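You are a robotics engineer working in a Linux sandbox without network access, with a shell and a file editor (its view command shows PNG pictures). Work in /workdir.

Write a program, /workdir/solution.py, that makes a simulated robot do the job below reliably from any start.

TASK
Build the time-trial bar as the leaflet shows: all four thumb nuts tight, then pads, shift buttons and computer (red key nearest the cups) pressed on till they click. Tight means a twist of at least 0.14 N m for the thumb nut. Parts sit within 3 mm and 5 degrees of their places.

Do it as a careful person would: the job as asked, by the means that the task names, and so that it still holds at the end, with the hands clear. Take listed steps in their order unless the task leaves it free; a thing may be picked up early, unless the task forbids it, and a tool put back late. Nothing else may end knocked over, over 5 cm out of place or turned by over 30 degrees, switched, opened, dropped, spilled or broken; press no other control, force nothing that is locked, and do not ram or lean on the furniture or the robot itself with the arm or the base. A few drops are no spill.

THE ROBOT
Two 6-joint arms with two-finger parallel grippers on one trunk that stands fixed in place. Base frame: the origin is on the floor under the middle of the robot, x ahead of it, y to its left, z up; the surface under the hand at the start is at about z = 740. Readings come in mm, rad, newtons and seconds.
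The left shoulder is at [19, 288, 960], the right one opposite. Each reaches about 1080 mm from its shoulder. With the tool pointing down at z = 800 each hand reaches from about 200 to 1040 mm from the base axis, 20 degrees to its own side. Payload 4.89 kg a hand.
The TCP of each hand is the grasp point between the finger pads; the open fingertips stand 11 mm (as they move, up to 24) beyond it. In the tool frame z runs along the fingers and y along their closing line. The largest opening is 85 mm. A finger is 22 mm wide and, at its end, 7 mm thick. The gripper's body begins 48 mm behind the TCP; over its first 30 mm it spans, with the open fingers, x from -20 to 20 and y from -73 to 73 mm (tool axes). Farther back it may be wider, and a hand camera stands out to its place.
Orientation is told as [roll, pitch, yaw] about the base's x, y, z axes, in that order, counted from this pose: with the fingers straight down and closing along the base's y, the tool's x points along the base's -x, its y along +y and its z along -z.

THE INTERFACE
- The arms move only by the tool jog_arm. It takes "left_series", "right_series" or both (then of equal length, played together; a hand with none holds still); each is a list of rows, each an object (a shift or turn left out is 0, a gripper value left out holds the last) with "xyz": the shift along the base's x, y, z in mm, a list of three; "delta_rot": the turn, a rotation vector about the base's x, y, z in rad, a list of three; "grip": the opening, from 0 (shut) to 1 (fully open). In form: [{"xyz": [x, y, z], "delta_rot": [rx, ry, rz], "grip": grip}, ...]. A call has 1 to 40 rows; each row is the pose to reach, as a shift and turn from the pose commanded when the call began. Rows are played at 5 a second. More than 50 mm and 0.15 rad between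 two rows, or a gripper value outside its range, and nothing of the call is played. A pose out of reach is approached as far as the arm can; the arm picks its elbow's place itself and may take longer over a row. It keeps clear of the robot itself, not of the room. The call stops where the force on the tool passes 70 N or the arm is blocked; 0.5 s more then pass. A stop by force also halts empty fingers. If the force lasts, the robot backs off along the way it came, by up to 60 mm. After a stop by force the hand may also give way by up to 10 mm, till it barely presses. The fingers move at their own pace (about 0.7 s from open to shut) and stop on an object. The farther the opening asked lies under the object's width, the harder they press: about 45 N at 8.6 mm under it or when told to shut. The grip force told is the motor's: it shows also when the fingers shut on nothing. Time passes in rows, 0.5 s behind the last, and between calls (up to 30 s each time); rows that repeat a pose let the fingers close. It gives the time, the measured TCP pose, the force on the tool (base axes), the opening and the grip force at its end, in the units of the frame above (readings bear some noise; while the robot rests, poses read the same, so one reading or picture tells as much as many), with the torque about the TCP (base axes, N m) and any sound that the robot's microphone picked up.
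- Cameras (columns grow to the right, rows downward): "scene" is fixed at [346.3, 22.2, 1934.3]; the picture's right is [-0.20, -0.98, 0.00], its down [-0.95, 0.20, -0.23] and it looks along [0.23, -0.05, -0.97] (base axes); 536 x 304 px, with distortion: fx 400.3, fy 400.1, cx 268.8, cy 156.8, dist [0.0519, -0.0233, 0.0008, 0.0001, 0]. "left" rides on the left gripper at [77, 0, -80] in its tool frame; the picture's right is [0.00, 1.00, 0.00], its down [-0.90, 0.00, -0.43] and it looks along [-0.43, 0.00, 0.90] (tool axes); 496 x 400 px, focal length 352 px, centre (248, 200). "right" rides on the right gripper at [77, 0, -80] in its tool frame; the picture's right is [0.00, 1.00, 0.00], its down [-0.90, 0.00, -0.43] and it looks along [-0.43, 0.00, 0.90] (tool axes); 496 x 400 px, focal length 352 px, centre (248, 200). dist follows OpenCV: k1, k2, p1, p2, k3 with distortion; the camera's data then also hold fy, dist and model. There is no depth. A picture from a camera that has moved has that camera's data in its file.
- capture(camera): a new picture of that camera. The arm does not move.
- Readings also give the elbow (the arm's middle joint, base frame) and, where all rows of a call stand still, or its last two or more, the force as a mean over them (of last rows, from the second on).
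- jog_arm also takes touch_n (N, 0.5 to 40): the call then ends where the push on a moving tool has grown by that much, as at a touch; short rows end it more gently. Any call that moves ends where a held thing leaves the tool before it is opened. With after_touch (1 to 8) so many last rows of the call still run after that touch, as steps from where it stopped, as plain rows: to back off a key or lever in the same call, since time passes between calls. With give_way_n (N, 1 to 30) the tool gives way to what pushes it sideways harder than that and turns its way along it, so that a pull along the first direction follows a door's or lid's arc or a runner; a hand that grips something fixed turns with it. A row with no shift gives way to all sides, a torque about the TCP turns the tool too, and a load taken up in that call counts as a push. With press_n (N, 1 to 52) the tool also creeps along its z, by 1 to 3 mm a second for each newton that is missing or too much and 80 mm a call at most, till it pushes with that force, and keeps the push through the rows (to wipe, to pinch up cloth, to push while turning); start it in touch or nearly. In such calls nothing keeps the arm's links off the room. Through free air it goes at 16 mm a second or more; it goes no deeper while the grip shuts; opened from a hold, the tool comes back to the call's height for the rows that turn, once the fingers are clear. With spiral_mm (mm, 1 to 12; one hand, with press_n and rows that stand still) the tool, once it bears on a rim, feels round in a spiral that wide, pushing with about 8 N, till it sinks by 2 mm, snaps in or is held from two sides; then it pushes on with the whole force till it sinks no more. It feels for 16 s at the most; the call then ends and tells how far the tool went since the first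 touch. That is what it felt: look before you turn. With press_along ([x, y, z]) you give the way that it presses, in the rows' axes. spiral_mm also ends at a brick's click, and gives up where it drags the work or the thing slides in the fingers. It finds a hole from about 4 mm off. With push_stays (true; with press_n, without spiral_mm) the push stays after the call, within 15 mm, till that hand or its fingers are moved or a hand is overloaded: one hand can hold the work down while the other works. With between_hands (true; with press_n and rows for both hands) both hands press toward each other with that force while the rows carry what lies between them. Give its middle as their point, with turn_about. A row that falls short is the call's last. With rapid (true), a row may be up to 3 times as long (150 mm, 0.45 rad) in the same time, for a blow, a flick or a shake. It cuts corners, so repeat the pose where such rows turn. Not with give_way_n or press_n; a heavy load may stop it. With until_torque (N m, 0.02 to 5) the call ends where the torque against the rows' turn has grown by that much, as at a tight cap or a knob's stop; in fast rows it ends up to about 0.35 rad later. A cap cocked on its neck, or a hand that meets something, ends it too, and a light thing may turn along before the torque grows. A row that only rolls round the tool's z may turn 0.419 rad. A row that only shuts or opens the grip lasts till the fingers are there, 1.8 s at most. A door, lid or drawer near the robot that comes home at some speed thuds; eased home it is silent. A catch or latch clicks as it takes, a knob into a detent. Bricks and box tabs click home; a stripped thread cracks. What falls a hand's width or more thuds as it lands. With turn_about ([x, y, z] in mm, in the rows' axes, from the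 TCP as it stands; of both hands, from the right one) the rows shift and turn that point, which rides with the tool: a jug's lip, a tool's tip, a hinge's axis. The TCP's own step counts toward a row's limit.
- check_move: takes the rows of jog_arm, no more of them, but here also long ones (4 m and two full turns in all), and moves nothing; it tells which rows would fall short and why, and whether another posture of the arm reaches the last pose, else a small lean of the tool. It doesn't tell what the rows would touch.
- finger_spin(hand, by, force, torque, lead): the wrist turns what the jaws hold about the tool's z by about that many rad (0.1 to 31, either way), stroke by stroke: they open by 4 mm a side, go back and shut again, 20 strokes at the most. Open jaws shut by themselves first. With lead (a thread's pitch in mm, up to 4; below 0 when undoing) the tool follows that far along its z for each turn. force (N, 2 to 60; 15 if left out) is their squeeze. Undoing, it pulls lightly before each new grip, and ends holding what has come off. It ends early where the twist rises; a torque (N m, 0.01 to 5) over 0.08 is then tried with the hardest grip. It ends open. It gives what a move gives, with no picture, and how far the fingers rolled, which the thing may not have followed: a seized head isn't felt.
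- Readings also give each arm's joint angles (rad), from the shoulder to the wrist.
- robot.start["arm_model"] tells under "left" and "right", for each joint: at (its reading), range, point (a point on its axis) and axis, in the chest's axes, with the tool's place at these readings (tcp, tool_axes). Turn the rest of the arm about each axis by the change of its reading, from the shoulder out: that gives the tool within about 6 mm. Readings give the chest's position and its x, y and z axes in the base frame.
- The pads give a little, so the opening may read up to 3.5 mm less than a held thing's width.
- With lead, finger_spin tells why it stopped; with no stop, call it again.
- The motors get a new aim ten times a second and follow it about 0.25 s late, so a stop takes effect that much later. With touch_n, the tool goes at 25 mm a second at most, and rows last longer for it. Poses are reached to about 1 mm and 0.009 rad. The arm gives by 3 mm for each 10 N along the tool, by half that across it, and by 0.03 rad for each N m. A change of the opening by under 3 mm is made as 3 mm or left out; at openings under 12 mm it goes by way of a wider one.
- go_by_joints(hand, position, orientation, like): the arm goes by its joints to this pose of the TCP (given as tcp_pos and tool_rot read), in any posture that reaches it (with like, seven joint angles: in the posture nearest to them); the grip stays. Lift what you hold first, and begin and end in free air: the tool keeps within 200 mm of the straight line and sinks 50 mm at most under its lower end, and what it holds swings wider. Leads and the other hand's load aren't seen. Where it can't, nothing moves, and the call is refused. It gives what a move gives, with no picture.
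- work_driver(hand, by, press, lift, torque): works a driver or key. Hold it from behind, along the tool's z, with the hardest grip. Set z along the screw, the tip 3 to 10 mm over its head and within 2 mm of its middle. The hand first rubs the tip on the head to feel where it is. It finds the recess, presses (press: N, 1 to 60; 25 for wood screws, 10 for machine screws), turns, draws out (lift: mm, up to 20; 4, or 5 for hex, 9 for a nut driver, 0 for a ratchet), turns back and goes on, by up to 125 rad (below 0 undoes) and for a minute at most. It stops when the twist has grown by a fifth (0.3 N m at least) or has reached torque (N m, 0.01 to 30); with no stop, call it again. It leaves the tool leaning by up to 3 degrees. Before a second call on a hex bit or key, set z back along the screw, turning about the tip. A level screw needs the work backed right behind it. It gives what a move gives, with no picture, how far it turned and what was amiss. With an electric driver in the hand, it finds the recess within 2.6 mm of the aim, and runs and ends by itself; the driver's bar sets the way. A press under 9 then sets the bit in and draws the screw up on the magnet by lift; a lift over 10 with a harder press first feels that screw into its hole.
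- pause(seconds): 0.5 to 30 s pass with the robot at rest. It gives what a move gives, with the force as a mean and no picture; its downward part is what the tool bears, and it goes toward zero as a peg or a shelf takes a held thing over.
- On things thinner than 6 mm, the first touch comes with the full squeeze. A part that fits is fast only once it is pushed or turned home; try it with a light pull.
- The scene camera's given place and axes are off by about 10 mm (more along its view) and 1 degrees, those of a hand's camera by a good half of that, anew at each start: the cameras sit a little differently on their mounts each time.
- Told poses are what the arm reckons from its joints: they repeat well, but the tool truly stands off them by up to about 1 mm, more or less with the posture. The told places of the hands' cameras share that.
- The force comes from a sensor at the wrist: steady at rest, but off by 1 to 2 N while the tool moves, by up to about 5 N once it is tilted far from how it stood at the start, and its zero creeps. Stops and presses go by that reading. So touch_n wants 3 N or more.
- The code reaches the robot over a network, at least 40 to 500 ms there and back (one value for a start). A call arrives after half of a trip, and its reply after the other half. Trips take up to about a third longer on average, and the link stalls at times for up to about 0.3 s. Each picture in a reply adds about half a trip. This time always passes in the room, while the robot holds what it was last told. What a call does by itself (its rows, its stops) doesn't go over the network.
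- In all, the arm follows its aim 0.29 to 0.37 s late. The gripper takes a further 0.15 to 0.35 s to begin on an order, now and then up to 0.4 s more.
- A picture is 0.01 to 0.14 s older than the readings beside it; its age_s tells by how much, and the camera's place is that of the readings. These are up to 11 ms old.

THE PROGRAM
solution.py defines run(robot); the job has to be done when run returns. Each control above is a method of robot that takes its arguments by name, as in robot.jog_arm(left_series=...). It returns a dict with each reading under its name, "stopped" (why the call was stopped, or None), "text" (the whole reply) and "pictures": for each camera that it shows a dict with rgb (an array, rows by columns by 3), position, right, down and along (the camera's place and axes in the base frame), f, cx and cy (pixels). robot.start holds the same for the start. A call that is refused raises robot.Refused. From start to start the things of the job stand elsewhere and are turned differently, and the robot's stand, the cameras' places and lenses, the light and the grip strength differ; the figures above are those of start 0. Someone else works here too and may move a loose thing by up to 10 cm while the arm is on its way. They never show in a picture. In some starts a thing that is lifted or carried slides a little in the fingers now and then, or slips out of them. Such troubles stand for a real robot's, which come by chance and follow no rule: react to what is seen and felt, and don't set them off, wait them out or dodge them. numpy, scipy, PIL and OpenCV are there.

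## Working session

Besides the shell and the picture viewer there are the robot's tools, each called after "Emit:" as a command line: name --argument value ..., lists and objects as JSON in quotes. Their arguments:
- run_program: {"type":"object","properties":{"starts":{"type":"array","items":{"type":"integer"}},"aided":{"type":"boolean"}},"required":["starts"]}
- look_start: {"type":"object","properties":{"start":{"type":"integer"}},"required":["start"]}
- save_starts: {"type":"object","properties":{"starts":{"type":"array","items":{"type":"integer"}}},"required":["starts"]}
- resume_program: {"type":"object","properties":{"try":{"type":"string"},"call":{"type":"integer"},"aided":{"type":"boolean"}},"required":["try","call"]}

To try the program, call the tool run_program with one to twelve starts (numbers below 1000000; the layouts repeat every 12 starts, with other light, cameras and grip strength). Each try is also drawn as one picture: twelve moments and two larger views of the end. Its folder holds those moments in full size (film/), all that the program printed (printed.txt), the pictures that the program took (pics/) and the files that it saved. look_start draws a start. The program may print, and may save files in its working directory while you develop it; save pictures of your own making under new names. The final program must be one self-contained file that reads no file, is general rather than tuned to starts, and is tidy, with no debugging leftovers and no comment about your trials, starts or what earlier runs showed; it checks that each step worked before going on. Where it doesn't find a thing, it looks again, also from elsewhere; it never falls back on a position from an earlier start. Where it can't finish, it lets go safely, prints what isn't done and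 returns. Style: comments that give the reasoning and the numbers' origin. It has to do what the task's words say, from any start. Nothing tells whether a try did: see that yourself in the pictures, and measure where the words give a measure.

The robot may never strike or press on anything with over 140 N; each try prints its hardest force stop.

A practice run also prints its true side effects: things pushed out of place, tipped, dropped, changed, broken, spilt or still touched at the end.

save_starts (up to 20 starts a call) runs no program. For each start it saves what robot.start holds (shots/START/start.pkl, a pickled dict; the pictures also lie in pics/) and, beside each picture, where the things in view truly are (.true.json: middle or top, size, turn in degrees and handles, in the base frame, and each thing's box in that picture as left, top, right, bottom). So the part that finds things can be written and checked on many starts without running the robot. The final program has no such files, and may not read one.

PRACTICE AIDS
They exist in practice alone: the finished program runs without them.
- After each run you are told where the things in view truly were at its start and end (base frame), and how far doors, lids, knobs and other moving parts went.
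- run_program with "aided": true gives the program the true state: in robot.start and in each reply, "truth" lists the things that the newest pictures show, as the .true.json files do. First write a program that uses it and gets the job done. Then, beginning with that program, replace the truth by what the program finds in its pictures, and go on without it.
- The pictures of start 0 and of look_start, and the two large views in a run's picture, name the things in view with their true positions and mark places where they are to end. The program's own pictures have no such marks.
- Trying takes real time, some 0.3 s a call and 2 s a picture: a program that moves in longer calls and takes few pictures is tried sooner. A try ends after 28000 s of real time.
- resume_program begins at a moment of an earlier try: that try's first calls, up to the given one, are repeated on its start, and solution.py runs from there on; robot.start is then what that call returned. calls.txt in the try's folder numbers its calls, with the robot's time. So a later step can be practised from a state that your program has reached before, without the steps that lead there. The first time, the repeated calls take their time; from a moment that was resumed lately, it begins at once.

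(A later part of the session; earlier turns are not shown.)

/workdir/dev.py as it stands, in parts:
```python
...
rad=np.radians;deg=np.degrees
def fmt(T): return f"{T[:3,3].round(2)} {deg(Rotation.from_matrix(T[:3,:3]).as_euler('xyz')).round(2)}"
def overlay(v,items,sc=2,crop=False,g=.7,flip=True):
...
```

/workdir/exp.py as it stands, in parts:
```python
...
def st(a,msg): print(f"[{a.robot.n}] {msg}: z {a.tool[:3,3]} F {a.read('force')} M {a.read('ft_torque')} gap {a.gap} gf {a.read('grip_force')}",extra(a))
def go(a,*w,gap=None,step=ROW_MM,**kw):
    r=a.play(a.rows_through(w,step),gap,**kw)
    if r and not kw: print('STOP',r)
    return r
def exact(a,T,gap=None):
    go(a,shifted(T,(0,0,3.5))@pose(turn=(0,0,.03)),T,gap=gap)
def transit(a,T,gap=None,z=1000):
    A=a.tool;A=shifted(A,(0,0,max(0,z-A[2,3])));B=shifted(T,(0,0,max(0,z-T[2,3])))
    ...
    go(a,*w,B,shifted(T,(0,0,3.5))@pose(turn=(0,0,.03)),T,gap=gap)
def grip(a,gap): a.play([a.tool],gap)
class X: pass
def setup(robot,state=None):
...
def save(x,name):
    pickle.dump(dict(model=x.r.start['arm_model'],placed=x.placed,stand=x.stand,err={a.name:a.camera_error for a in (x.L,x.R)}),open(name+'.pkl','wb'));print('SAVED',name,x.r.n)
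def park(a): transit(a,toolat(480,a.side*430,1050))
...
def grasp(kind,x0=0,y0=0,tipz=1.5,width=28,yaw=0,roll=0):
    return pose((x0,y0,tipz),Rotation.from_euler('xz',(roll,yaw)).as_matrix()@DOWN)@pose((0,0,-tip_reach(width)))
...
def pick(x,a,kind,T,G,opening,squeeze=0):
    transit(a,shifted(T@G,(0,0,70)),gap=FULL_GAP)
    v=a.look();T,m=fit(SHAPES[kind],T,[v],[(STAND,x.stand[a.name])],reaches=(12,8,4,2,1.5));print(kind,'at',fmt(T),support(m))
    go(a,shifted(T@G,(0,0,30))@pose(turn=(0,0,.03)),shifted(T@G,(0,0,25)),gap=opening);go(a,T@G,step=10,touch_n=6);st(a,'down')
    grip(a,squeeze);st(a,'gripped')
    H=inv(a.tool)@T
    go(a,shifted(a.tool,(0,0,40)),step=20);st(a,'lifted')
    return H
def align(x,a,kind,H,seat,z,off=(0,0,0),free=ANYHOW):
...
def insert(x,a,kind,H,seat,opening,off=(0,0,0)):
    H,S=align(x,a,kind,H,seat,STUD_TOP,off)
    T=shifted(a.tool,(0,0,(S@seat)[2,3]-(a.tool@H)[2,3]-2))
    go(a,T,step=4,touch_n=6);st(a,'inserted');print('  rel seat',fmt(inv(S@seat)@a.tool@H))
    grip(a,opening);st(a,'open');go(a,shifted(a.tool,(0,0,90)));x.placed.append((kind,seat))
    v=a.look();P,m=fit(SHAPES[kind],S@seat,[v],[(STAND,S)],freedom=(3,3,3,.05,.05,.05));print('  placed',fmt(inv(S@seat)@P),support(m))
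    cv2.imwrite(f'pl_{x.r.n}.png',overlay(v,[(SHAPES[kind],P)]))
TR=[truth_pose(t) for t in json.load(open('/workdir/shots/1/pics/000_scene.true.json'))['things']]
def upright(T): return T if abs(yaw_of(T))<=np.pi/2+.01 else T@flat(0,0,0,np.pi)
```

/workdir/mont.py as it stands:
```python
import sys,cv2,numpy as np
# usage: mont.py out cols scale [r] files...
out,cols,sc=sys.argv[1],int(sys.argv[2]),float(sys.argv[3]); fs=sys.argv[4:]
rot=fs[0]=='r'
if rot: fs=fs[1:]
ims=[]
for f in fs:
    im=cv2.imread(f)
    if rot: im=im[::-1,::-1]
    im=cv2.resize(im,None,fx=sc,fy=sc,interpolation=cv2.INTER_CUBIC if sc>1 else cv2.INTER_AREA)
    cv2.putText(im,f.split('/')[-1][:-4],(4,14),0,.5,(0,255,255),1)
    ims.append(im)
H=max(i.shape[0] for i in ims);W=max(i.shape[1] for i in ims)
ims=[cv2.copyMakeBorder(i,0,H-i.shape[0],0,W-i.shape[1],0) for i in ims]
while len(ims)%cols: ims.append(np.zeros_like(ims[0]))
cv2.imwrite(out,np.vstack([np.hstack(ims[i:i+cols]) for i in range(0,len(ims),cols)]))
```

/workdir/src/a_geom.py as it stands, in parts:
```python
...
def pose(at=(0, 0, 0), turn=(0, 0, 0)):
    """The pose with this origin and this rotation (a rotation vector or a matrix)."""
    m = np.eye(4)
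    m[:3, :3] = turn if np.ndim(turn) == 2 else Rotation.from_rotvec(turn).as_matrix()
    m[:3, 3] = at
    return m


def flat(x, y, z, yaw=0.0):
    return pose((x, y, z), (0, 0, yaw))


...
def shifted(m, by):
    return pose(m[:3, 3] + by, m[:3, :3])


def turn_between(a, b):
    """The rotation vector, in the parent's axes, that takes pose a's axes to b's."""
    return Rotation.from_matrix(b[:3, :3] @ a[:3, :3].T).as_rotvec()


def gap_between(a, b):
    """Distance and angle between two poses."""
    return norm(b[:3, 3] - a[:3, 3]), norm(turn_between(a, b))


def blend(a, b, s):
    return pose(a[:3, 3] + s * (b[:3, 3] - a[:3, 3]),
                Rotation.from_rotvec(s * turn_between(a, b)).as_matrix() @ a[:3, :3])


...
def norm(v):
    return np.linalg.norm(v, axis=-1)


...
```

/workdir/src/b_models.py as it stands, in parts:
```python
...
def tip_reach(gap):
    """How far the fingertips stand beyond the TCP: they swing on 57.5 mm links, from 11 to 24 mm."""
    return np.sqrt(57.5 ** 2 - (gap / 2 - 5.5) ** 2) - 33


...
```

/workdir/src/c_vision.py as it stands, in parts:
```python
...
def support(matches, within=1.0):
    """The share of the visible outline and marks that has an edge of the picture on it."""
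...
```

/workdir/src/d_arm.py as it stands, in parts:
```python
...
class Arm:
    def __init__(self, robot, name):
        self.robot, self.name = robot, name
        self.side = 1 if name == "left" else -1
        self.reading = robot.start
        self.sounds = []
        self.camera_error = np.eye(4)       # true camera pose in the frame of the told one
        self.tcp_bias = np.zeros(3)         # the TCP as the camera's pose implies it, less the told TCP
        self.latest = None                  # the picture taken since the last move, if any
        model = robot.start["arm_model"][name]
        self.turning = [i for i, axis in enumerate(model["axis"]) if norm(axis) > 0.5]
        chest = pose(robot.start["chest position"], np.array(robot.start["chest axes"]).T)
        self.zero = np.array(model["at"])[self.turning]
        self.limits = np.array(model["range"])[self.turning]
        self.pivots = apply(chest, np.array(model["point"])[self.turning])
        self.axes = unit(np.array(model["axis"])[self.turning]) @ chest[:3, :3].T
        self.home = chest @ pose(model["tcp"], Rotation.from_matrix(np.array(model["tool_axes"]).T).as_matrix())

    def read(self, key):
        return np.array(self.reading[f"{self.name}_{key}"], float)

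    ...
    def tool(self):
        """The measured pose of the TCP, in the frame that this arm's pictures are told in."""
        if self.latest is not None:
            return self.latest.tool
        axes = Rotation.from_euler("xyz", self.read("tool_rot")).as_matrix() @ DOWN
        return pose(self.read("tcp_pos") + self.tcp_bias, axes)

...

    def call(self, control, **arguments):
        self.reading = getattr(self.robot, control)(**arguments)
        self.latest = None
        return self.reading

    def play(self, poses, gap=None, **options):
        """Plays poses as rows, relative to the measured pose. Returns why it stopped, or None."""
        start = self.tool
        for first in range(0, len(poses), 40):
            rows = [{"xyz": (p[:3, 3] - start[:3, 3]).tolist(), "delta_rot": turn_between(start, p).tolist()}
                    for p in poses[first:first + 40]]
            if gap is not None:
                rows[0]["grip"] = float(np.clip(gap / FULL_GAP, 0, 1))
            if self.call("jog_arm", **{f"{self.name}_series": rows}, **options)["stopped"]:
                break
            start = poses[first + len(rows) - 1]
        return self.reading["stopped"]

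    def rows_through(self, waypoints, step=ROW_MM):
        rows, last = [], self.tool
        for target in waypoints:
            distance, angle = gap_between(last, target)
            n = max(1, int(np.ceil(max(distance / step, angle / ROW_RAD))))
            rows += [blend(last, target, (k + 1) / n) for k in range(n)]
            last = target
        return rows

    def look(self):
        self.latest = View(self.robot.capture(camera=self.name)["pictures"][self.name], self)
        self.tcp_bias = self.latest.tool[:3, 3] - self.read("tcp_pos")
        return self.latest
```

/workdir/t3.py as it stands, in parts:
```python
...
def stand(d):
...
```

```bash
cd /workdir; python3 - <<'E'
s=open('src/d_arm.py').read()
s=s.replace('''        self.latest = None                  # the picture taken since the last move, if any
''','''        self.latest = None                  # the picture taken since the last move, if any
        self.aim = self.tool                # the commanded pose, which rows count from
''')
a=s.index('    def call(self');b=s.index('    def rows_through')
s=s[:a]+'''    def call(self, control, **arguments):
        self.reading = getattr(self.robot, control)(**arguments)
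        self.latest = None
        self.aim = self.tool
        return self.reading

    def play(self, poses, gap=None, **options):
        """Plays poses as rows. Returns why it stopped, or None."""
        for first in range(0, len(poses), 40):
            start, part = self.aim, poses[first:first + 40]
            rows = [{"xyz": (p[:3, 3] - start[:3, 3]).tolist(), "delta_rot": turn_between(start, p).tolist()}
                    for p in part]
            if gap is not None:
                rows[0]["grip"] = float(np.clip(gap / FULL_GAP, 0, 1))
            if self.call("jog_arm", **{f"{self.name}_series": rows}, **options)["stopped"]:
                break
            # The tool stops a few tenths of a mm off its aim, by chance. Taking each reading for
            # the aim would add up two such errors; a third of it only mends a lasting offset.
            distance, angle = gap_between(part[-1], self.tool)
            if distance < 2.5 and angle < 0.03 and "press_n" not in options:
                self.aim = blend(part[-1], self.tool, 0.33 if gap_between(start, part[-1])[0] > 1 else 0)
        return self.reading["stopped"]

'''+s[b:]
s=s.replace("rows, last = [], self.tool","rows, last = [], self.aim")
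s=s.replace('''        self.tcp_bias = self.latest.tool[:3, 3] - self.read("tcp_pos")
''','''        bias = self.latest.tool[:3, 3] - self.read("tcp_pos")
        self.aim, self.tcp_bias = shifted(self.aim, bias - self.tcp_bias), bias
''')
open('src/d_arm.py','w').write(s)
s=open('exp.py').read()
s=s.replace('''    go(a,shifted(T,(0,0,3.5))@pose(turn=(0,0,.03)),T,gap=gap)
def transit''','''    for k in range(4):
        go(a,shifted(T,(2.5,2.5,2.5))@pose(turn=(.02,.02,.02)),T,gap=gap)
        e=inv(T)@a.tool;print('    exact',fmt(e))
        if norm(e[:2,3])<.3 and norm(turn_between(T,a.tool))<.006: break
def transit''')
s=s.replace("def grip(a,gap): a.play([a.tool],gap)","def grip(a,gap): a.play([a.aim],gap)")
s=s.replace("T=shifted(a.tool,(0,0,(S@seat)","T=shifted(a.aim,(0,0,(S@seat)").replace("go(a,shifted(a.tool,(0,0,90)))","go(a,shifted(a.aim,(0,0,90)))")
open('exp.py','w').write(s)
E
cat > solution.py <<'E'
import sys; sys.path.insert(0,'/workdir')
from exp import *
def run(robot):
    x=setup(robot,'/workdir/runs/007_start1/s2.pkl');L,R=x.L,x.R
    for a,i in ((R,8),(L,7)):
        kind,T=TR[i];T=upright(T)
        s=a.side
        G=pose((0,s*38.1,11.0),Rotation.from_euler('x',-s*rad(14.4)).as_matrix()@DOWN)@pose((0,0,-tip_reach(3)))
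        H=pick(x,a,kind,T,G,16);a.look()
        insert(x,a,kind,H,flat(0,55*a.side,130),14);park(a)
    save(x,'s3')
    a=R;kind,T=TR[13];T=flat(*T[:3,3],rad(0))
    H=pick(x,a,kind,T,grasp(kind,tipz=2.5,width=19.4),34)
    seat=flat(-22,-55,134)
    H,S=align(x,a,kind,H,seat,STUD_TOP,free=(5,5,5,.05,.05,.001))
    go(a,shifted(a.aim,(0,0,-10)),step=2,touch_n=4);st(a,'nut down');print(fmt(inv(S)@a.tool@H))
    a.look();save(x,'s4')
    for k in range(4):
        r=a.call('finger_spin',hand='right',by=31,lead=1,torque=.2);st(a,'spin');print(r['text']);print(fmt(inv(S)@a.tool@H));a.look()
E
```

```text
(no output)
```

Emit:
resume_program --try "007_start1" --call 136

```text
start 1: the program ran to its end; ended at 313 s after 58 calls; force stops 0; side effects: none; picture: runs/009_start1/film.png
truly, at the start (base frame, mm): tall red riser middle [868.0, 203.0, 750.0], turned 23.0 degrees; tall red riser middle [512.0, -399.0, 750.0], turned 0.0 degrees; short silver riser middle [640.0, 410.0, 745.0], turned 17.0 degrees; short silver riser middle [846.0, -598.0, 745.0], turned 1.0 degrees; blue bridge middle [798.0, -35.0, 746.0], turned -90.0 degrees; bar extension middle [649.0, 245.0, 782.0], turned -79.0 degrees; bar extension middle [545.0, -273.0, 782.0], turned -93.0 degrees; white arm cup middle [528.0, 375.0, 750.0], turned 33.0 degrees; white arm cup middle [668.0, -387.0, 750.0], turned 120.0 degrees; thumb nut middle [501.0, 106.0, 746.0], turned 19.0 degrees; grey arm pad middle [810.0, 372.0, 750.0], turned -89.0 degrees; orange shift button middle [788.0, 80.0, 752.0], turned 34.0 degrees; thumb nut middle [568.0, 178.0, 746.0], turned -154.0 degrees; thumb nut middle [567.0, -95.0, 746.0], turned 108.0 degrees; grey arm pad middle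 [388.0, -80.0, 750.0], turned -123.0 degrees; orange shift button middle [454.0, -206.0, 752.0], turned -155.0 degrees
truly, at the end (base frame, mm): tall red riser middle [650.0, 20.0, 830.0], turned 90.0 degrees; tall red riser middle [650.0, -90.0, 830.0], turned -90.0 degrees; short silver riser middle [651.0, 20.0, 845.0], turned 90.0 degrees; blue bridge middle [683.0, -35.0, 856.0], turned -90.0 degrees; bar extension middle [714.0, 20.0, 900.0], turned -90.0 degrees; bar extension middle [714.0, -90.0, 900.0], turned -89.0 degrees; white arm cup middle [651.0, 19.0, 880.0], turned 90.0 degrees; white arm cup middle [649.0, -90.0, 880.0], turned 91.0 degrees; thumb nut middle [501.0, 106.0, 746.0], turned 19.0 degrees; grey arm pad middle [810.0, 372.0, 750.0], turned -89.0 degrees; orange shift button middle [788.0, 80.0, 752.0], turned 34.0 degrees; thumb nut middle [568.0, 178.0, 746.0], turned -154.0 degrees; thumb nut middle [567.0, -95.0, 746.0], turned 108.0 degrees; grey arm pad middle [388.0, -80.0, 750.0], turned -123.0 degrees; orange shift button middle [454.0, -206.0, 752.0], turned -155.0 degrees; bike computer middle [861.0, -371.0, 749.0], turned 160.0 degrees
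]
right_mean force: [1.39, 0.09, -0.6]
right_ft_torque: [0.05, 0.17, -0.01]
right_finger_gap: 0.0
right_grip_force: 42.8
right_joint angles: [0.328, 0.468, 0.0, 1.541, 2.002, 1.571, 0.326]
right_elbow: [239.1, -352.1, 1339.1]
chest position: [0.1, 0.0, 959.9]
chest axes: [[1.0, 0.0, 0.0], [0.0, 1.0, 0.0], [0.0, 0.0, 1.0]]
fingers rolled: 0.0
strokes: 0
stopped: the jaws are shut, and hold nothing
[-21.56 -53.66 137.03] [-0.24  0.58 -0.06]
[55] spin: z [628.39 -85.32 930.31] F [ 1.5  0.  -0.7] M [0.   0.22 0.  ] gap 0.0 gf 42.4 {'time': '310.1', 'fingers rolled': '0.0', 'strokes': '0'}
time: 310.1
left_tcp_pos: [479.8, 431.9, 1049.3]
left_tool_rot: [0.002, 0.0, 0.0]
left_force: [-0.1, -0.7, -0.2]
left_mean force: [0.14, -0.66, -0.12]
left_ft_torque: [0.09, -0.03, 0.03]
left_finger_gap: 14.0
left_grip_force: 0.1
left_joint angles: [-0.353, -0.199, 0.0, 1.99, 1.789, 1.573, -0.353]
left_elbow: [-16.9, 384.1, 1377.0]
right_tcp_pos: [627.5, -85.2, 930.4]
right_tool_rot: [-0.002, 0.005, 0.002]
right_force: [1.5, 0.0, -0.7]
right_mean force: [1.38, 0.05, -0.58]
right_ft_torque: [0.0, 0.22, 0.0]
right_finger_gap: 0.0
right_grip_force: 42.4
right_joint angles: [0.328, 0.468, 0.0, 1.541, 2.002, 1.571, 0.326]
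right_elbow: [239.1, -352.1, 1339.1]
chest position: [0.1, 0.0, 959.9]
chest axes: [[1.0, 0.0, 0.0], [0.0, 1.0, 0.0], [0.0, 0.0, 1.0]]
fingers rolled: 0.0
strokes: 0
stopped: the jaws are shut, and hold nothing
[-21.56 -53.67 137.03] [-0.24  0.58 -0.06]
[57] spin: z [628.39 -85.31 930.31] F [ 1.6  0.  -0.5] M [ 0.    0.24 -0.02] gap 0.0 gf 42.2 {'time': '312.5', 'fingers rolled': '0.0', 'strokes': '0'}
time: 312.5
left_tcp_pos: [479.8, 431.9, 1049.3]
left_tool_rot: [0.002, 0.0, 0.0]
left_force: [0.1, -0.4, -0.3]
left_mean force: [0.1, -0.66, -0.09]
left_ft_torque: [0.04, 0.0, 0.03]
left_finger_gap: 14.0
left_grip_force: 0.0
left_joint angles: [-0.353, -0.199, 0.0, 1.99, 1.789, 1.573, -0.353]
left_elbow: [-16.9, 384.1, 1377.0]
right_tcp_pos: [627.5, -85.2, 930.4]
right_tool_rot: [-0.002, 0.005, 0.002]
right_force: [1.6, 0.0, -0.5]
right_mean force: [1.35, 0.09, -0.57]
right_ft_torque: [0.0, 0.24, -0.02]
right_finger_gap: 0.0
right_grip_force: 42.2
right_joint angles: [0.328, 0.468, 0.0, 1.541, 2.002, 1.571, 0.326]
right_elbow: [239.1, -352.1, 1339.1]
chest position: [0.1, 0.0, 959.9]
chest axes: [[1.0, 0.0, 0.0], [0.0, 1.0, 0.0], [0.0, 0.0, 1.0]]
fingers rolled: 0.0
strokes: 0
stopped: the jaws are shut, and hold nothing
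[-21.56 -53.66 137.03] [-0.24  0.58 -0.06]
```

```bash
cd /workdir; grep -v '^left_\|^right_\|^chest' runs/009_start1/printed.txt | cut -c1-250 | head -80; ls runs/009_start1 runs/009_start1/pics | grep png
```

```text
cup at [ 669.33 -387.18  739.86] [-0.   -0.04 30.44] 0.8243554130685007
[4] down: z [ 691.72 -425.5   774.15] F [ 0.6  0.  -0.3] M [-0.01  0.12  0.01] gap 15.5 gf 0.0 {'time': '239.6'}
[5] gripped: z [ 691.72 -425.5   773.95] F [ 0.8 -0.4 -0.3] M [0.05 0.14 0.01] gap 2.8 gf 51.3 {'time': '241.2'}
[6] lifted: z [ 691.42 -425.5   814.15] F [ 0.8  0.5 -1.3] M [-0.07  0.13  0.  ] gap 2.8 gf 51.8 {'time': '242.5'}
  held moved [-0.06  0.09  0.16] [0.31 0.04 0.12] 0.97 stand moved [  0.05 -54.83 144.23] [-0.06  0.23  0.02] 0.92 rel [-0.07 -0.33  9.48] [ 0.23 -0.24 -0.01]
    exact [0.61 0.1  0.23] [ 0.29 -0.04 -0.15]
    exact [0.31 0.1  0.23] [ 0.06  0.24 -0.08]
    exact [ 0.01 -0.02 -0.52] [ 0.06  0.05 -0.07]
  held moved [0.01 0.01 0.01] [ 0.03 -0.01  0.01] 0.99 stand moved [  0.25 -54.61 144.24] [-0.07  0.21  0.02] 0.91 rel [-0.21  0.17  3.56] [-0.03 -0.01  0.12]
[14] inserted: z [ 651.19 -134.12  903.84] F [-0.1 -0.5  3.4] M [0.03 0.   0.  ] gap 2.8 gf 51.7 {'time': '252.1'}
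  rel seat [-0.17  0.32 -0.6 ] [ 0.15 -0.07  0.14]
[15] open: z [ 651.09 -134.22  903.84] F [ 0.4 -0.1  0.7] M [-0.04  0.07  0.01] gap 14.0 gf 0.0 {'time': '253.9'}
  placed [ 0.24  0.14 -0.03] [ 0.13 -0.24  0.05] 0.954407525262454
cup at [527.94 373.2  740.19] [  0.01  -0.06 -57.05] 0.875435745539129
[22] down: z [565.17 397.37 774.94] F [ 0.   0.  -0.6] M [-0.03  0.03  0.02] gap 15.5 gf 0.0 {'time': '266.1'}
[23] gripped: z [565.17 397.37 775.04] F [ 0.3  0.1 -0.8] M [-0.06  0.06  0.01] gap 2.8 gf 51.8 {'time': '267.4'}
[24] lifted: z [565.17 397.57 815.84] F [ 0.  -1.1 -0.5] M [ 0.14 -0.02 -0.01] gap 2.8 gf 52.3 {'time': '268.8'}
  held moved [ 0.22 -0.12 -0.46] [0.01 0.14 0.16] 0.87 stand moved [  0.54  54.86 144.51] [ 0.09  0.22 -0.04] 0.94 rel [-0.33  0.04  9.12] [ 0.12 -0.28  0.18]
    exact [-0.27 -0.32 -0.34] [0.16 0.09 0.11]
    exact [-0.27  0.36 -0.1 ] [-0.01 -0.03  0.08]
    exact [-0.47  0.33  0.21] [ 0.16  0.08 -0.18]
    exact [-0.37  0.09  0.48] [-0.07 -0.02  0.14]
  held moved [-0.03  0.11  0.13] [ 0.16 -0.02  0.03] 0.92 stand moved [  0.53  54.63 144.45] [ 0.1   0.2  -0.04] 0.94 rel [0.2  0.13 2.76] [ 0.15 -0.07 -0.1 ]
[33] inserted: z [650.7   62.28 905.37] F [-0.5 -0.5  2. ] M [ 0.04 -0.04  0.02] gap 2.8 gf 50.8 {'time': '279.8'}
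  rel seat [ 0.33  0.12 -0.11] [-0.   -0.05 -0.1 ]
[34] open: z [650.3   62.38 903.87] F [ 0.  -1.2 -0.1] M [ 0.14 -0.04  0.04] gap 14.0 gf 0.1 {'time': '281.2'}
  placed [ 0.63 -0.49 -0.17] [-0.24 -0.19  0.21] 0.9509006000760245
SAVED s3 37
nut at [568.23 -95.15 739.96] [  0.    -0.01 -24.15] 0.9576445218329201
[41] down: z [568.5  -93.64 793.1 ] F [-0.3  1.2  0.3] M [-0.13  0.02  0.04] gap 34.0 gf 0.0 {'time': '292.4', 'stopped in row 2 (right hand)': 'the force on the tool changed '}
[42] gripped: z [567.7  -94.24 793.3 ] F [-0.5  2.9  0.5] M [-0.28 -0.01  0.08] gap 0.0 gf 42.8 {'time': '293.9'}
[43] lifted: z [567.6  -95.94 833.5 ] F [ 1.1  0.  -0.9] M [-0.01  0.16 -0.02] gap 0.0 gf 42.9 {'time': '295.3'}
  held moved [ 0.81 -4.13 -0.05] [-0.28 -0.49  0.  ] 0.1 stand moved [-21.81 -55.   143.78] [-0.01  0.1   0.05] 0.89 rel [-0.12 -5.39  9.79] [-0.2  -0.07  0.06]
    exact [ 0.48 -0.7   0.12] [ 0.06  0.34 -0.3 ]
    exact [-0.22  0.2   0.52] [-0.    0.23  0.1 ]
  held moved [-0.18  1.04  0.03] [-0.25  0.45  0.  ] 0.07 stand moved [-22.2  -54.62 143.92] [-0.02  0.09  0.01] 0.87 rel [-0.21  1.17  2.89] [-0.28  0.61 -0.03]
[49] nut down: z [628.05 -85.32 930.47] F [ 1.6  0.3 -0.4] M [-0.05  0.24 -0.01] gap 0.0 gf 42.7 {'time': '302.9'}
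[-22.   -53.67 137.19] [-0.24  0.7  -0.06]
SAVED s4 50
[51] spin: z [628.48 -85.32 930.3 ] F [ 1.5  0.  -0.7] M [0.   0.22 0.  ] gap 0.0 gf 42.0 {'time': '305.3', 'fingers rolled': '0.0', 'strokes': '0'}
time: 305.3
fingers rolled: 0.0
strokes: 0
stopped: the jaws are shut, and hold nothing
[-21.47 -53.67 137.02] [-0.24  0.58 -0.06]
[53] spin: z [628.39 -85.31 930.31] F [ 1.1 -0.3 -0.9] M [ 0.05  0.17 -0.01] gap 0.0 gf 42.8 {'time': '307.7', 'fingers rolled': '0.0', 'strokes': '0'}
time: 307.7
fingers rolled: 0.0
strokes: 0
stopped: the jaws are shut, and hold nothing
[-21.56 -53.66 137.03] [-0.24  0.58 -0.06]
[55] spin: z [628.39 -85.32 930.31] F [ 1.5  0.  -0.7] M [0.   0.22 0.  ] gap 0.0 gf 42.4 {'time': '310.1', 'fingers rolled': '0.0', 'strokes': '0'}
time: 310.1
fingers rolled: 0.0
strokes: 0
stopped: the jaws are shut, and hold nothing
[-21.56 -53.67 137.03] [-0.24  0.58 -0.06]
[57] spin: z [628.39 -85.31 930.31] F [ 1.6  0.  -0.5] M [ 0.    0.24 -0.02] gap 0.0 gf 42.2 {'time': '312.5', 'fingers rolled': '0.0', 'strokes': '0'}
time: 312.5
fingers rolled: 0.0
strokes: 0
stopped: the jaws are shut, and hold nothing
[-21.56 -53.66 137.03] [-0.24  0.58 -0.06]
al_13.png
al_27.png
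al_32.png
al_45.png
al_48.png
al_9.png
film.png
pl_17.png
pl_36.png
170_right.png
175_right.png
177_right.png
182_right.png
186_right.png
190_left.png
195_left.png
197_left.png
203_left.png
207_left.png
210_right.png
217_right.png
220_right.png
222_right.png
224_right.png
227_right.png
229_right.png
231_right.png
```

View /workdir/runs/009_start1/film.png

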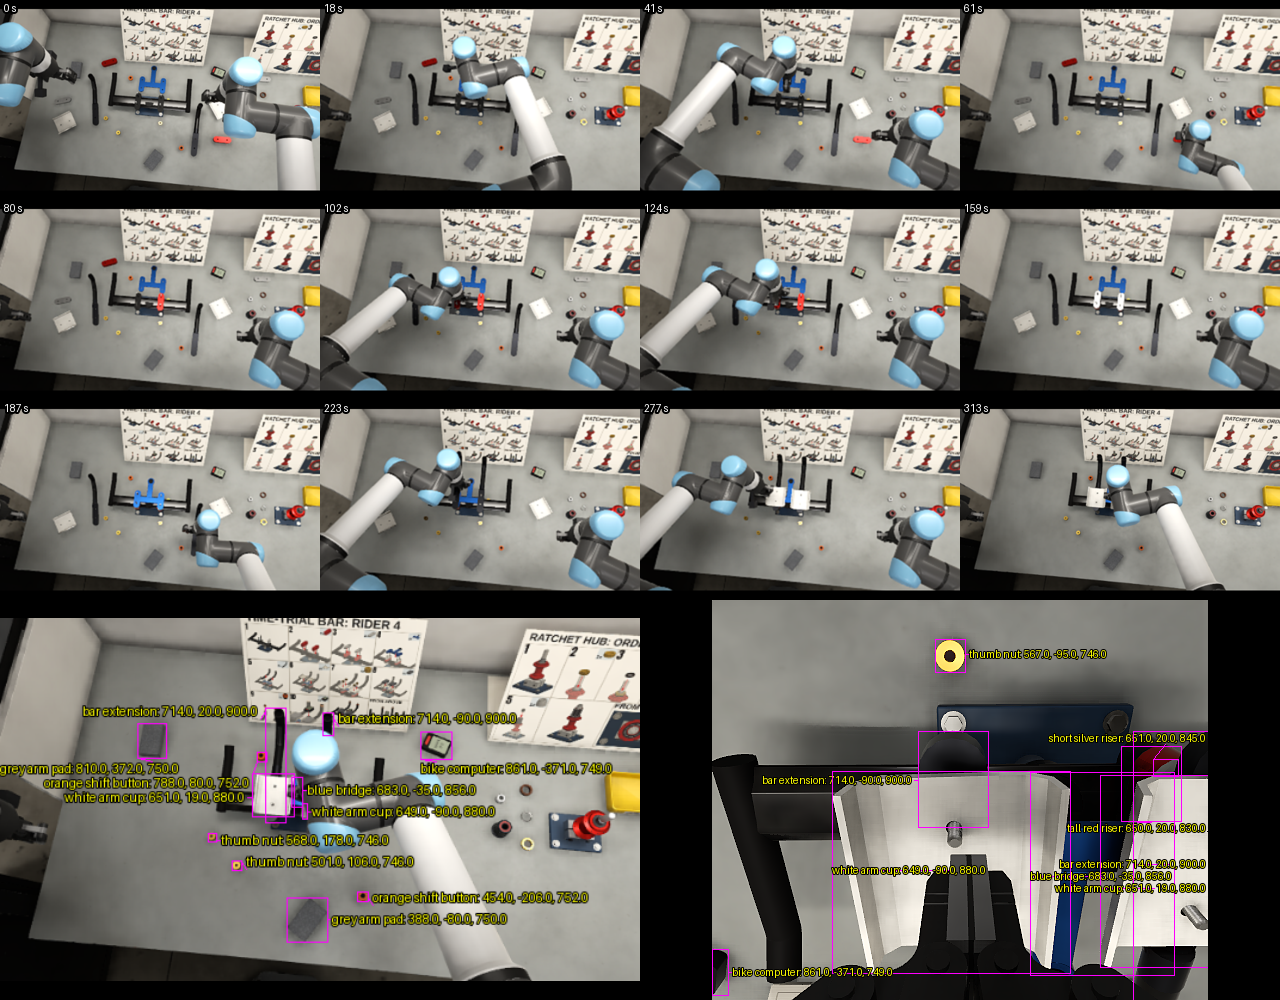

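```bash
cd /workdir; sed -n '170,176p' runs/009_start1/calls.txt
cat > solution.py <<'E'
import sys; sys.path.insert(0,'/workdir')
from exp import *
def run(robot):
    x=setup(robot,'/workdir/runs/009_start1/s3.pkl');L,R=x.L,x.R
    a=L;kind,T=TR[9];T=flat(*T[:3,3],rad(0))
    H=pick(x,a,kind,T,grasp(kind,tipz=3,width=19.4),34)
    seat=flat(-22,55,134)
    H,S=align(x,a,kind,H,seat,STUD_TOP,free=(5,5,5,.05,.05,.001))
    go(a,shifted(a.aim,(0,0,-10)),step=2,touch_n=4);st(a,'nut down');print(fmt(inv(S)@a.tool@H))
    a.look();save(x,'s4')
    for k in range(5):
        r=a.call('finger_spin',hand=a.name,by=31,lead=1,torque=.2);st(a,'spin');print(r['stopped']);print(fmt(inv(S)@a.tool@H));a.look()
        if k and 'twist' in str(r['stopped']): break
    go(a,shifted(a.aim,(0,0,50)));a.look()
E
```

```text
170 281.2 s jog_arm
171 282.4 s jog_arm
172 282.5 s capture
173 285.8 s jog_arm
174 289.3 s jog_arm
175 289.4 s capture
176 291.2 s jog_arm
```

Emit:
resume_program --try "009_start1" --call 173

```text
start 1: the program ran to its end; ended at 460 s after 20 calls; force stops 0; side effects: none; picture: runs/010_start1/film.png
truly, at the start (base frame, mm): tall red riser middle [868.0, 203.0, 750.0], turned 23.0 degrees; tall red riser middle [512.0, -399.0, 750.0], turned 0.0 degrees; short silver riser middle [640.0, 410.0, 745.0], turned 17.0 degrees; short silver riser middle [846.0, -598.0, 745.0], turned 1.0 degrees; blue bridge middle [798.0, -35.0, 746.0], turned -90.0 degrees; bar extension middle [649.0, 245.0, 782.0], turned -79.0 degrees; bar extension middle [545.0, -273.0, 782.0], turned -93.0 degrees; white arm cup middle [528.0, 375.0, 750.0], turned 33.0 degrees; white arm cup middle [668.0, -387.0, 750.0], turned 120.0 degrees; thumb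 nut middle [501.0, 106.0, 746.0], turned 19.0 degrees; grey arm pad middle [810.0, 372.0, 750.0], turned -89.0 degrees; orange shift button middle [788.0, 80.0, 752.0], turned 34.0 degrees; thumb nut middle [568.0, 178.0, 746.0], turned -154.0 degrees; thumb nut middle [567.0, -95.0, 746.0], turned 108.0 degrees; grey arm pad middle [388.0, -80.0, 750.0], turned -123.0 degrees; orange shift button middle [454.0, -206.0, 752.0], turned -155.0 degrees
truly, at the end (base frame, mm): tall red riser middle [650.0, -90.0, 830.0], turned -90.0 degrees; short silver riser middle [650.0, -90.0, 845.0], turned 90.0 degrees; blue bridge middle [683.0, -35.0, 856.0], turned -90.0 degrees; bar extension middle [714.0, 20.0, 900.0], turned -90.0 degrees; bar extension middle [714.0, -91.0, 900.0], turned -90.0 degrees; white arm cup middle [651.0, 19.0, 880.0], turned 90.0 degrees; white arm cup middle [651.0, -90.0, 880.0], turned 90.0 degrees; thumb nut middle [628.0, 20.0, 880.0], turned 50.0 degrees; grey arm pad middle [810.0, 372.0, 750.0], turned -89.0 degrees; orange shift button middle [788.0, 80.0, 752.0], turned 34.0 degrees; thumb nut middle [567.0, -95.0, 746.0], turned 108.0 degrees; grey arm pad middle [388.0, -80.0, 750.0], turned -123.0 degrees; orange shift button middle [454.0, -206.0, 752.0], turned -155.0 degrees; bike computer middle [861.0, -371.0, 749.0], turned 160.0 degrees; black freehub body middle [650.0, -535.0, 760.0], turned -90.0 degrees; new ratchet ring middle [620.0, -600.0, 744.0], turned -90.0 degrees
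nut at [501.08 104.09 740.02] [-0.   -0.01 -1.64] 0.9863691755353525
[4] down: z [501.53 104.46 767.15] F [ 0.2 -0.3  0.2] M [0.05 0.   0.04] gap 34.0 gf 0.1 {'time': '294.0'}
[5] gripped: z [501.43 104.46 767.15] F [-0.1 -0.1  0.2] M [ 0.06 -0.01  0.04] gap 20.0 gf 57.3 {'time': '295.6'}
[6] lifted: z [501.73 104.16 807.45] F [ 0.  -0.7 -0.8] M [ 0.1  -0.03  0.01] gap 20.0 gf 56.4 {'time': '296.7'}
  held moved [ 0.65  0.47 -0.87] [-0.05 -1.31  0.01] 0.9 stand moved [-21.5   54.91 144.  ] [0.02 0.11 0.01] 0.89 rel [ 0.03 -0.12  9.04] [-0.46 -1.34 -0.16]
    exact [-0.17 -0.19 -0.34] [0.11 0.08 0.16]
  held moved [ 0.15  0.   -0.24] [0.18 0.48 0.  ] 0.87 stand moved [-21.61  55.06 143.88] [0.03 0.13 0.01] 0.93 rel [ 0.35 -0.45  3.08] [ 0.05  0.51 -0.1 ]
[11] nut down: z [628.91  18.1  906.94] F [-0.3 -0.2  0.6] M [ 0.09 -0.1   0.03] gap 20.0 gf 56.7 {'time': '303.7', 'stopped in row 5 (left hand)': 'the force on the tool changed '}
[-21.56  55.13 138.88] [ 0.18  0.54 -0.16]
SAVED s4 12
[13] spin: z [628.82  17.82 904.85] F [-0.4 -0.7  0.3] M [ 0.1  -0.08  0.02] gap 29.3 gf 0.0 {'time': '370.1', 'fingers rolled': '18.85', 'strokes': '7'}
None
[-22.4   54.72 136.8 ] [ -0.03  -1.9  179.94]
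[15] spin: z [627.88  17.78 902.59] F [ 0.5 -0.2 -0.2] M [0.05 0.05 0.04] gap 29.3 gf 0.0 {'time': '432.7', 'fingers rolled': '15.533', 'strokes': '6'}
None
[-23.13  55.04 134.53] [  -1.     -1.32 -170.19]
[17] spin: z [627.9   17.77 902.98] F [ 0.  -0.8 -0.6] M [ 0.11 -0.01  0.04] gap 29.3 gf 0.0 {'time': '458.4', 'fingers rolled': '2.321', 'strokes': '3'}
the twist at the wrist rose to the torque asked for
[-22.52  54.62 134.91] [ -0.41  -0.11 -99.04]
```

```bash
cd /workdir; ls runs/010_start1 runs/010_start1/pics | grep png; tail -22 runs/010_start1/calls.txt; python3 mont.py v/a.png 3 1 r $(ls runs/010_start1/pics/*.png | tail -6)
```

```text
al_10.png
al_8.png
film.png
212_left.png
219_left.png
221_left.png
223_left.png
226_left.png
229_left.png
232_left.png
234_left.png
172 282.5 s capture
173 285.8 s jog_arm
174 290.3 s jog_arm
175 290.4 s capture
176 292.3 s jog_arm
177 294.0 s jog_arm
178 295.6 s jog_arm
179 296.7 s jog_arm
180 299.9 s jog_arm
181 300.2 s capture
182 301.5 s jog_arm
183 301.6 s capture
184 303.7 s jog_arm
185 303.8 s capture
186 370.1 s finger_spin
187 370.2 s capture
188 432.7 s finger_spin
189 432.8 s capture
190 458.4 s finger_spin
191 458.6 s capture
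192 459.8 s jog_arm
193 459.9 s capture
```

View /workdir/v/a.png

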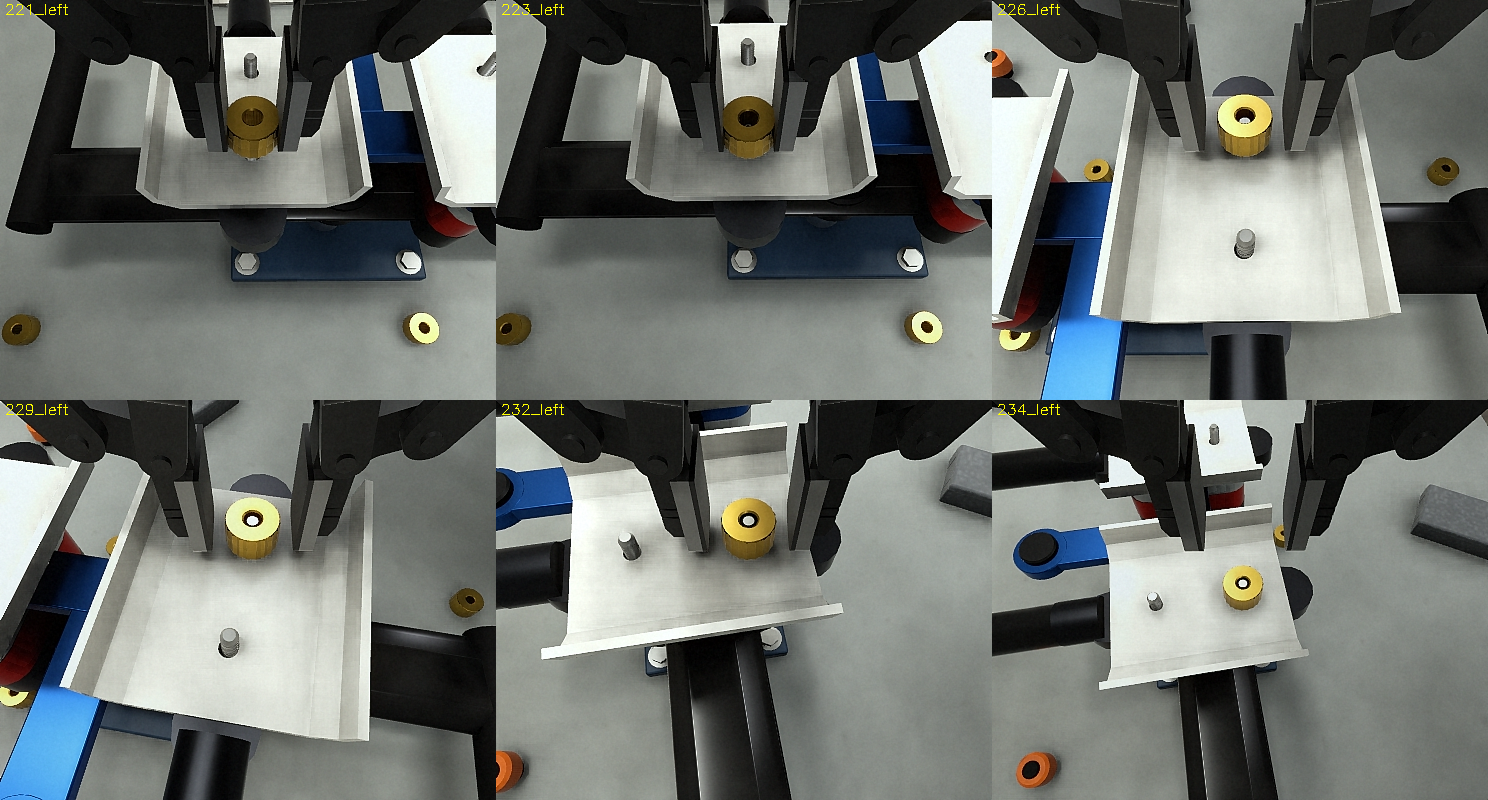

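```bash
cd /workdir; cat > solution.py <<'E'
import sys; sys.path.insert(0,'/workdir')
from exp import *
def nut(x,a,T,seat):
    kind='nut'
    H=pick(x,a,kind,T,grasp(kind,tipz=4,width=19.4),34)
    H,S=align(x,a,kind,H,seat,STUD_TOP,free=(5,5,5,.05,.05,.001))
    go(a,shifted(a.aim,(0,0,-12)),step=2,touch_n=4);st(a,'nut down');print(fmt(inv(S)@a.tool@H))
    for k in range(5):
        r=a.call('finger_spin',hand=a.name,by=31,lead=1,torque=.2);st(a,'spin');print(r['stopped']);print(fmt(inv(S)@a.tool@H))
        if r['stopped']: break
    go(a,shifted(a.aim,(0,0,50)));a.look()
def presson(x,a,kind,H,seat,top,opening,free=ANYHOW):
    H,S=align(x,a,kind,H,seat,top,free=free)
    go(a,shifted(a.aim,(0,0,-30)),step=3,touch_n=4);st(a,'touch');print(fmt(inv(S)@a.tool@H));a.look()
    for f in (8,16,24,32,40,50):
        a.play([a.aim]*6,press_n=f);st(a,f'press {f}');print(fmt(inv(S)@a.tool@H))
    v=a.look()
    go(a,shifted(a.aim,(0,0,3)),step=1,touch_n=4);st(a,'pull')
    grip(a,opening);st(a,'open');go(a,shifted(a.aim,(0,0,60)))
    v=a.look();P,m=fit(SHAPES[kind],S@seat,[v],[(STAND,S)],freedom=(3,3,5,.05,.05,.05));print('  placed',fmt(inv(S)@P),support(m))
    cv2.imwrite(f'pl_{x.r.n}.png',overlay(v,[(SHAPES[kind],P)]))
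def run(robot):
    x=setup(robot,'/workdir/runs/009_start1/s3.pkl');L,R=x.L,x.R
    nut(x,L,flat(568,177,740),flat(22,55,134))
    a=L;transit(a,x.stand['left']@flat(-22,55,138)@grasp('nut',tipz=0,width=19.4),gap=32)
    r=a.call('finger_spin',hand=a.name,by=6,lead=1,torque=.2);st(a,'respin');print(r['stopped'])
    go(a,shifted(a.aim,(0,0,50)));save(x,'s5')
    kind,T=TR[10];T=upright(T)
    H=pick(x,a,kind,T,grasp(kind,tipz=11,width=53),70);presson(x,a,kind,H,flat(0,55,134),148,59);park(a);save(x,'s6')
    a=R;kind,T=TR[15];T=flat(*T[:3,3])
    H=pick(x,a,kind,T,grasp(kind,tipz=11,width=23),38);presson(x,a,kind,H,flat(172,-55,197),206,34,free=(5,5,5,.05,.05,.001));save(x,'s7')
    for yaw in (70,):
        T=flat(861,-371,740,rad(yaw))
        H=pick(x,a,'computer',T,grasp(kind,tipz=6,width=46),62);presson(x,a,'computer',H,flat(92,0,122),124,52);park(a)
E
```

```text
(no output)
```

Emit:
resume_program --try "010_start1" --call 193

```text
start 1: the program ran to its end; ended at 773 s after 95 calls; force stops 0; side effects: none; picture: runs/011_start1/film.png
truly, at the start (base frame, mm): tall red riser middle [868.0, 203.0, 750.0], turned 23.0 degrees; tall red riser middle [512.0, -399.0, 750.0], turned 0.0 degrees; short silver riser middle [640.0, 410.0, 745.0], turned 17.0 degrees; short silver riser middle [846.0, -598.0, 745.0], turned 1.0 degrees; blue bridge middle [798.0, -35.0, 746.0], turned -90.0 degrees; bar extension middle [649.0, 245.0, 782.0], turned -79.0 degrees; bar extension middle [545.0, -273.0, 782.0], turned -93.0 degrees; white arm cup middle [528.0, 375.0, 750.0], turned 33.0 degrees; white arm cup middle [668.0, -387.0, 750.0], turned 120.0 degrees; thumb nut middle [501.0, 106.0, 746.0], turned 19.0 degrees; grey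 arm pad middle [810.0, 372.0, 750.0], turned -89.0 degrees; orange shift button middle [788.0, 80.0, 752.0], turned 34.0 degrees; thumb nut middle [568.0, 178.0, 746.0], turned -154.0 degrees; thumb nut middle [567.0, -95.0, 746.0], turned 108.0 degrees; grey arm pad middle [388.0, -80.0, 750.0], turned -123.0 degrees; orange shift button middle [454.0, -206.0, 752.0], turned -155.0 degrees
truly, at the end (base frame, mm): tall red riser middle [650.0, -90.0, 830.0], turned -90.0 degrees; short silver riser middle [650.0, -90.0, 845.0], turned 90.0 degrees; blue bridge middle [683.0, -35.0, 856.0], turned -90.0 degrees; bar extension middle [714.0, 20.0, 900.0], turned -89.0 degrees; bar extension middle [714.0, -90.0, 899.0], turned -90.0 degrees; white arm cup middle [651.0, 19.0, 880.0], turned 90.0 degrees; white arm cup middle [649.0, -90.0, 880.0], turned 90.0 degrees; grey arm pad middle [651.0, 19.0, 884.0], turned -90.0 degrees; orange shift button middle [788.0, 80.0, 752.0], turned 34.0 degrees; thumb nut middle [567.0, -95.0, 746.0], turned 108.0 degrees; grey arm pad middle [388.0, -80.0, 750.0], turned -123.0 degrees; orange shift button middle [823.0, -89.0, 947.0], turned -166.0 degrees; bike computer middle [742.0, -35.0, 867.0], turned 91.0 degrees; black freehub body middle [650.0, -535.0, 760.0], turned -90.0 degrees; new ratchet ring middle [620.0, -600.0, 744.0], turned -90.0 degrees; axle end cap middle [730.0, -535.0, 748.0], turned -90.0 degrees
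-89.64 916.65] F [ 0.7  0.4 -1.3] M [-0.04  0.12 -0.04] gap 34.4 gf 0.0 {'time': '731.1'}
  placed [174.38 -55.38 195.88] [-0.1  -3.89  0.05] 0.3442091936301512
SAVED s7 70
computer at [ 862.3  -371.53  740.4 ] [-0.   -0.01 70.15] 0.7564189805649789
[74] down: z [ 862.16 -371.46  768.47] F [ 0.6  0.6 -0.5] M [-0.08  0.11 -0.03] gap 62.4 gf 0.0 {'time': '740.2'}
[75] gripped: z [ 862.06 -371.46  768.57] F [ 0.4  0.6 -0.6] M [-0.08  0.09 -0.04] gap 46.1 gf 55.5 {'time': '742.4'}
[76] lifted: z [ 861.96 -371.66  808.57] F [ 0.8  1.2 -1.4] M [-0.18  0.12 -0.05] gap 46.1 gf 55.2 {'time': '743.7'}
  held moved [0.37 0.27 0.16] [-0.1   0.09  0.1 ] 0.64 stand moved [ 91.74   0.59 123.99] [-0.01  0.05  0.17] 0.71 rel [ 0.74 -0.35  9.87] [0.01 0.18 0.12]
    exact [-0.11 -0.24 -0.27] [0.29 0.07 0.19]
    exact [-0.02  0.16 -0.47] [-0.11  0.07 -0.21]
  held moved [-0.    0.01  0.01] [ 0.04  0.01 -0.  ] 0.63 stand moved [ 91.78   0.74 123.98] [-0.01  0.05  0.19] 0.91 rel [0.02 0.22 3.5 ] [ 0.1  -0.05  0.19]
[82] touch: z [742.16 -35.33 888.95] F [ 0.1  0.1 -1. ] M [-0.07  0.04 -0.02] gap 46.1 gf 55.4 {'time': '752.5', 'stopped in row 4 (right hand)': 'the force on the tool changed '}
[ 91.74  -0.6  120.79] [0.04 0.07 0.19]
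[84] press 8: z [742.12 -34.86 887.3 ] F [-1.3 -3.2  7.1] M [-0.19  0.15 -0.04] gap 46.1 gf 55.2 {'time': '754.6'}
[ 91.75  -0.18 119.15] [-0.08 -0.04  0.19]
[85] press 16: z [742.42 -34.86 887.2 ] F [-3.1 -3.9 14.6] M [-0.19  0.18 -0.05] gap 46.1 gf 55.3 {'time': '756.5'}
[ 92.11  -0.18 119.05] [-0.08 -0.16  0.08]
[86] press 24: z [742.22 -35.16 886.2 ] F [-4.1 -4.9 22.4] M [-0.17  0.36 -0.02] gap 46.1 gf 55.4 {'time': '758.5', 'heard': 'snap'}
[ 91.85  -0.42 118.05] [ 0.04 -0.04  0.19]
[87] press 32: z [742.32 -34.96 886.2 ] F [-5.9 -5.8 31.9] M [-0.22  0.49  0.02] gap 46.1 gf 55.6 {'time': '760.5'}
[ 91.95  -0.22 118.05] [ 0.04 -0.04  0.31]
[88] press 40: z [742.32 -34.76 886.1 ] F [-8.1 -6.4 39.4] M [-0.26  0.46  0.04] gap 46.1 gf 55.8 {'time': '762.4'}
[ 92.04  -0.02 117.95] [ 0.04 -0.21  0.25]
[89] press 50: z [742.42 -34.86 885.8 ] F [-11.3  -5.3  47.6] M [-0.31  0.26  0.02] gap 46.1 gf 55.9 {'time': '764.3'}
[ 92.39  -0.12 117.66] [ 0.04 -0.73  0.25]
[91] pull: z [742.42 -34.71 885.59] F [-10.4  -5.2  42.7] M [-0.25  0.22  0.05] gap 46.1 gf 55.4 {'time': '765.9'}
[92] open: z [742.32 -34.71 885.59] F [ 1.   0.7 -0.5] M [-0.08  0.16 -0.04] gap 51.7 gf 0.1 {'time': '768.0'}
  placed [ 92.45  -0.34 118.18] [-0.    0.03  0.49] 0.755452360551618
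```

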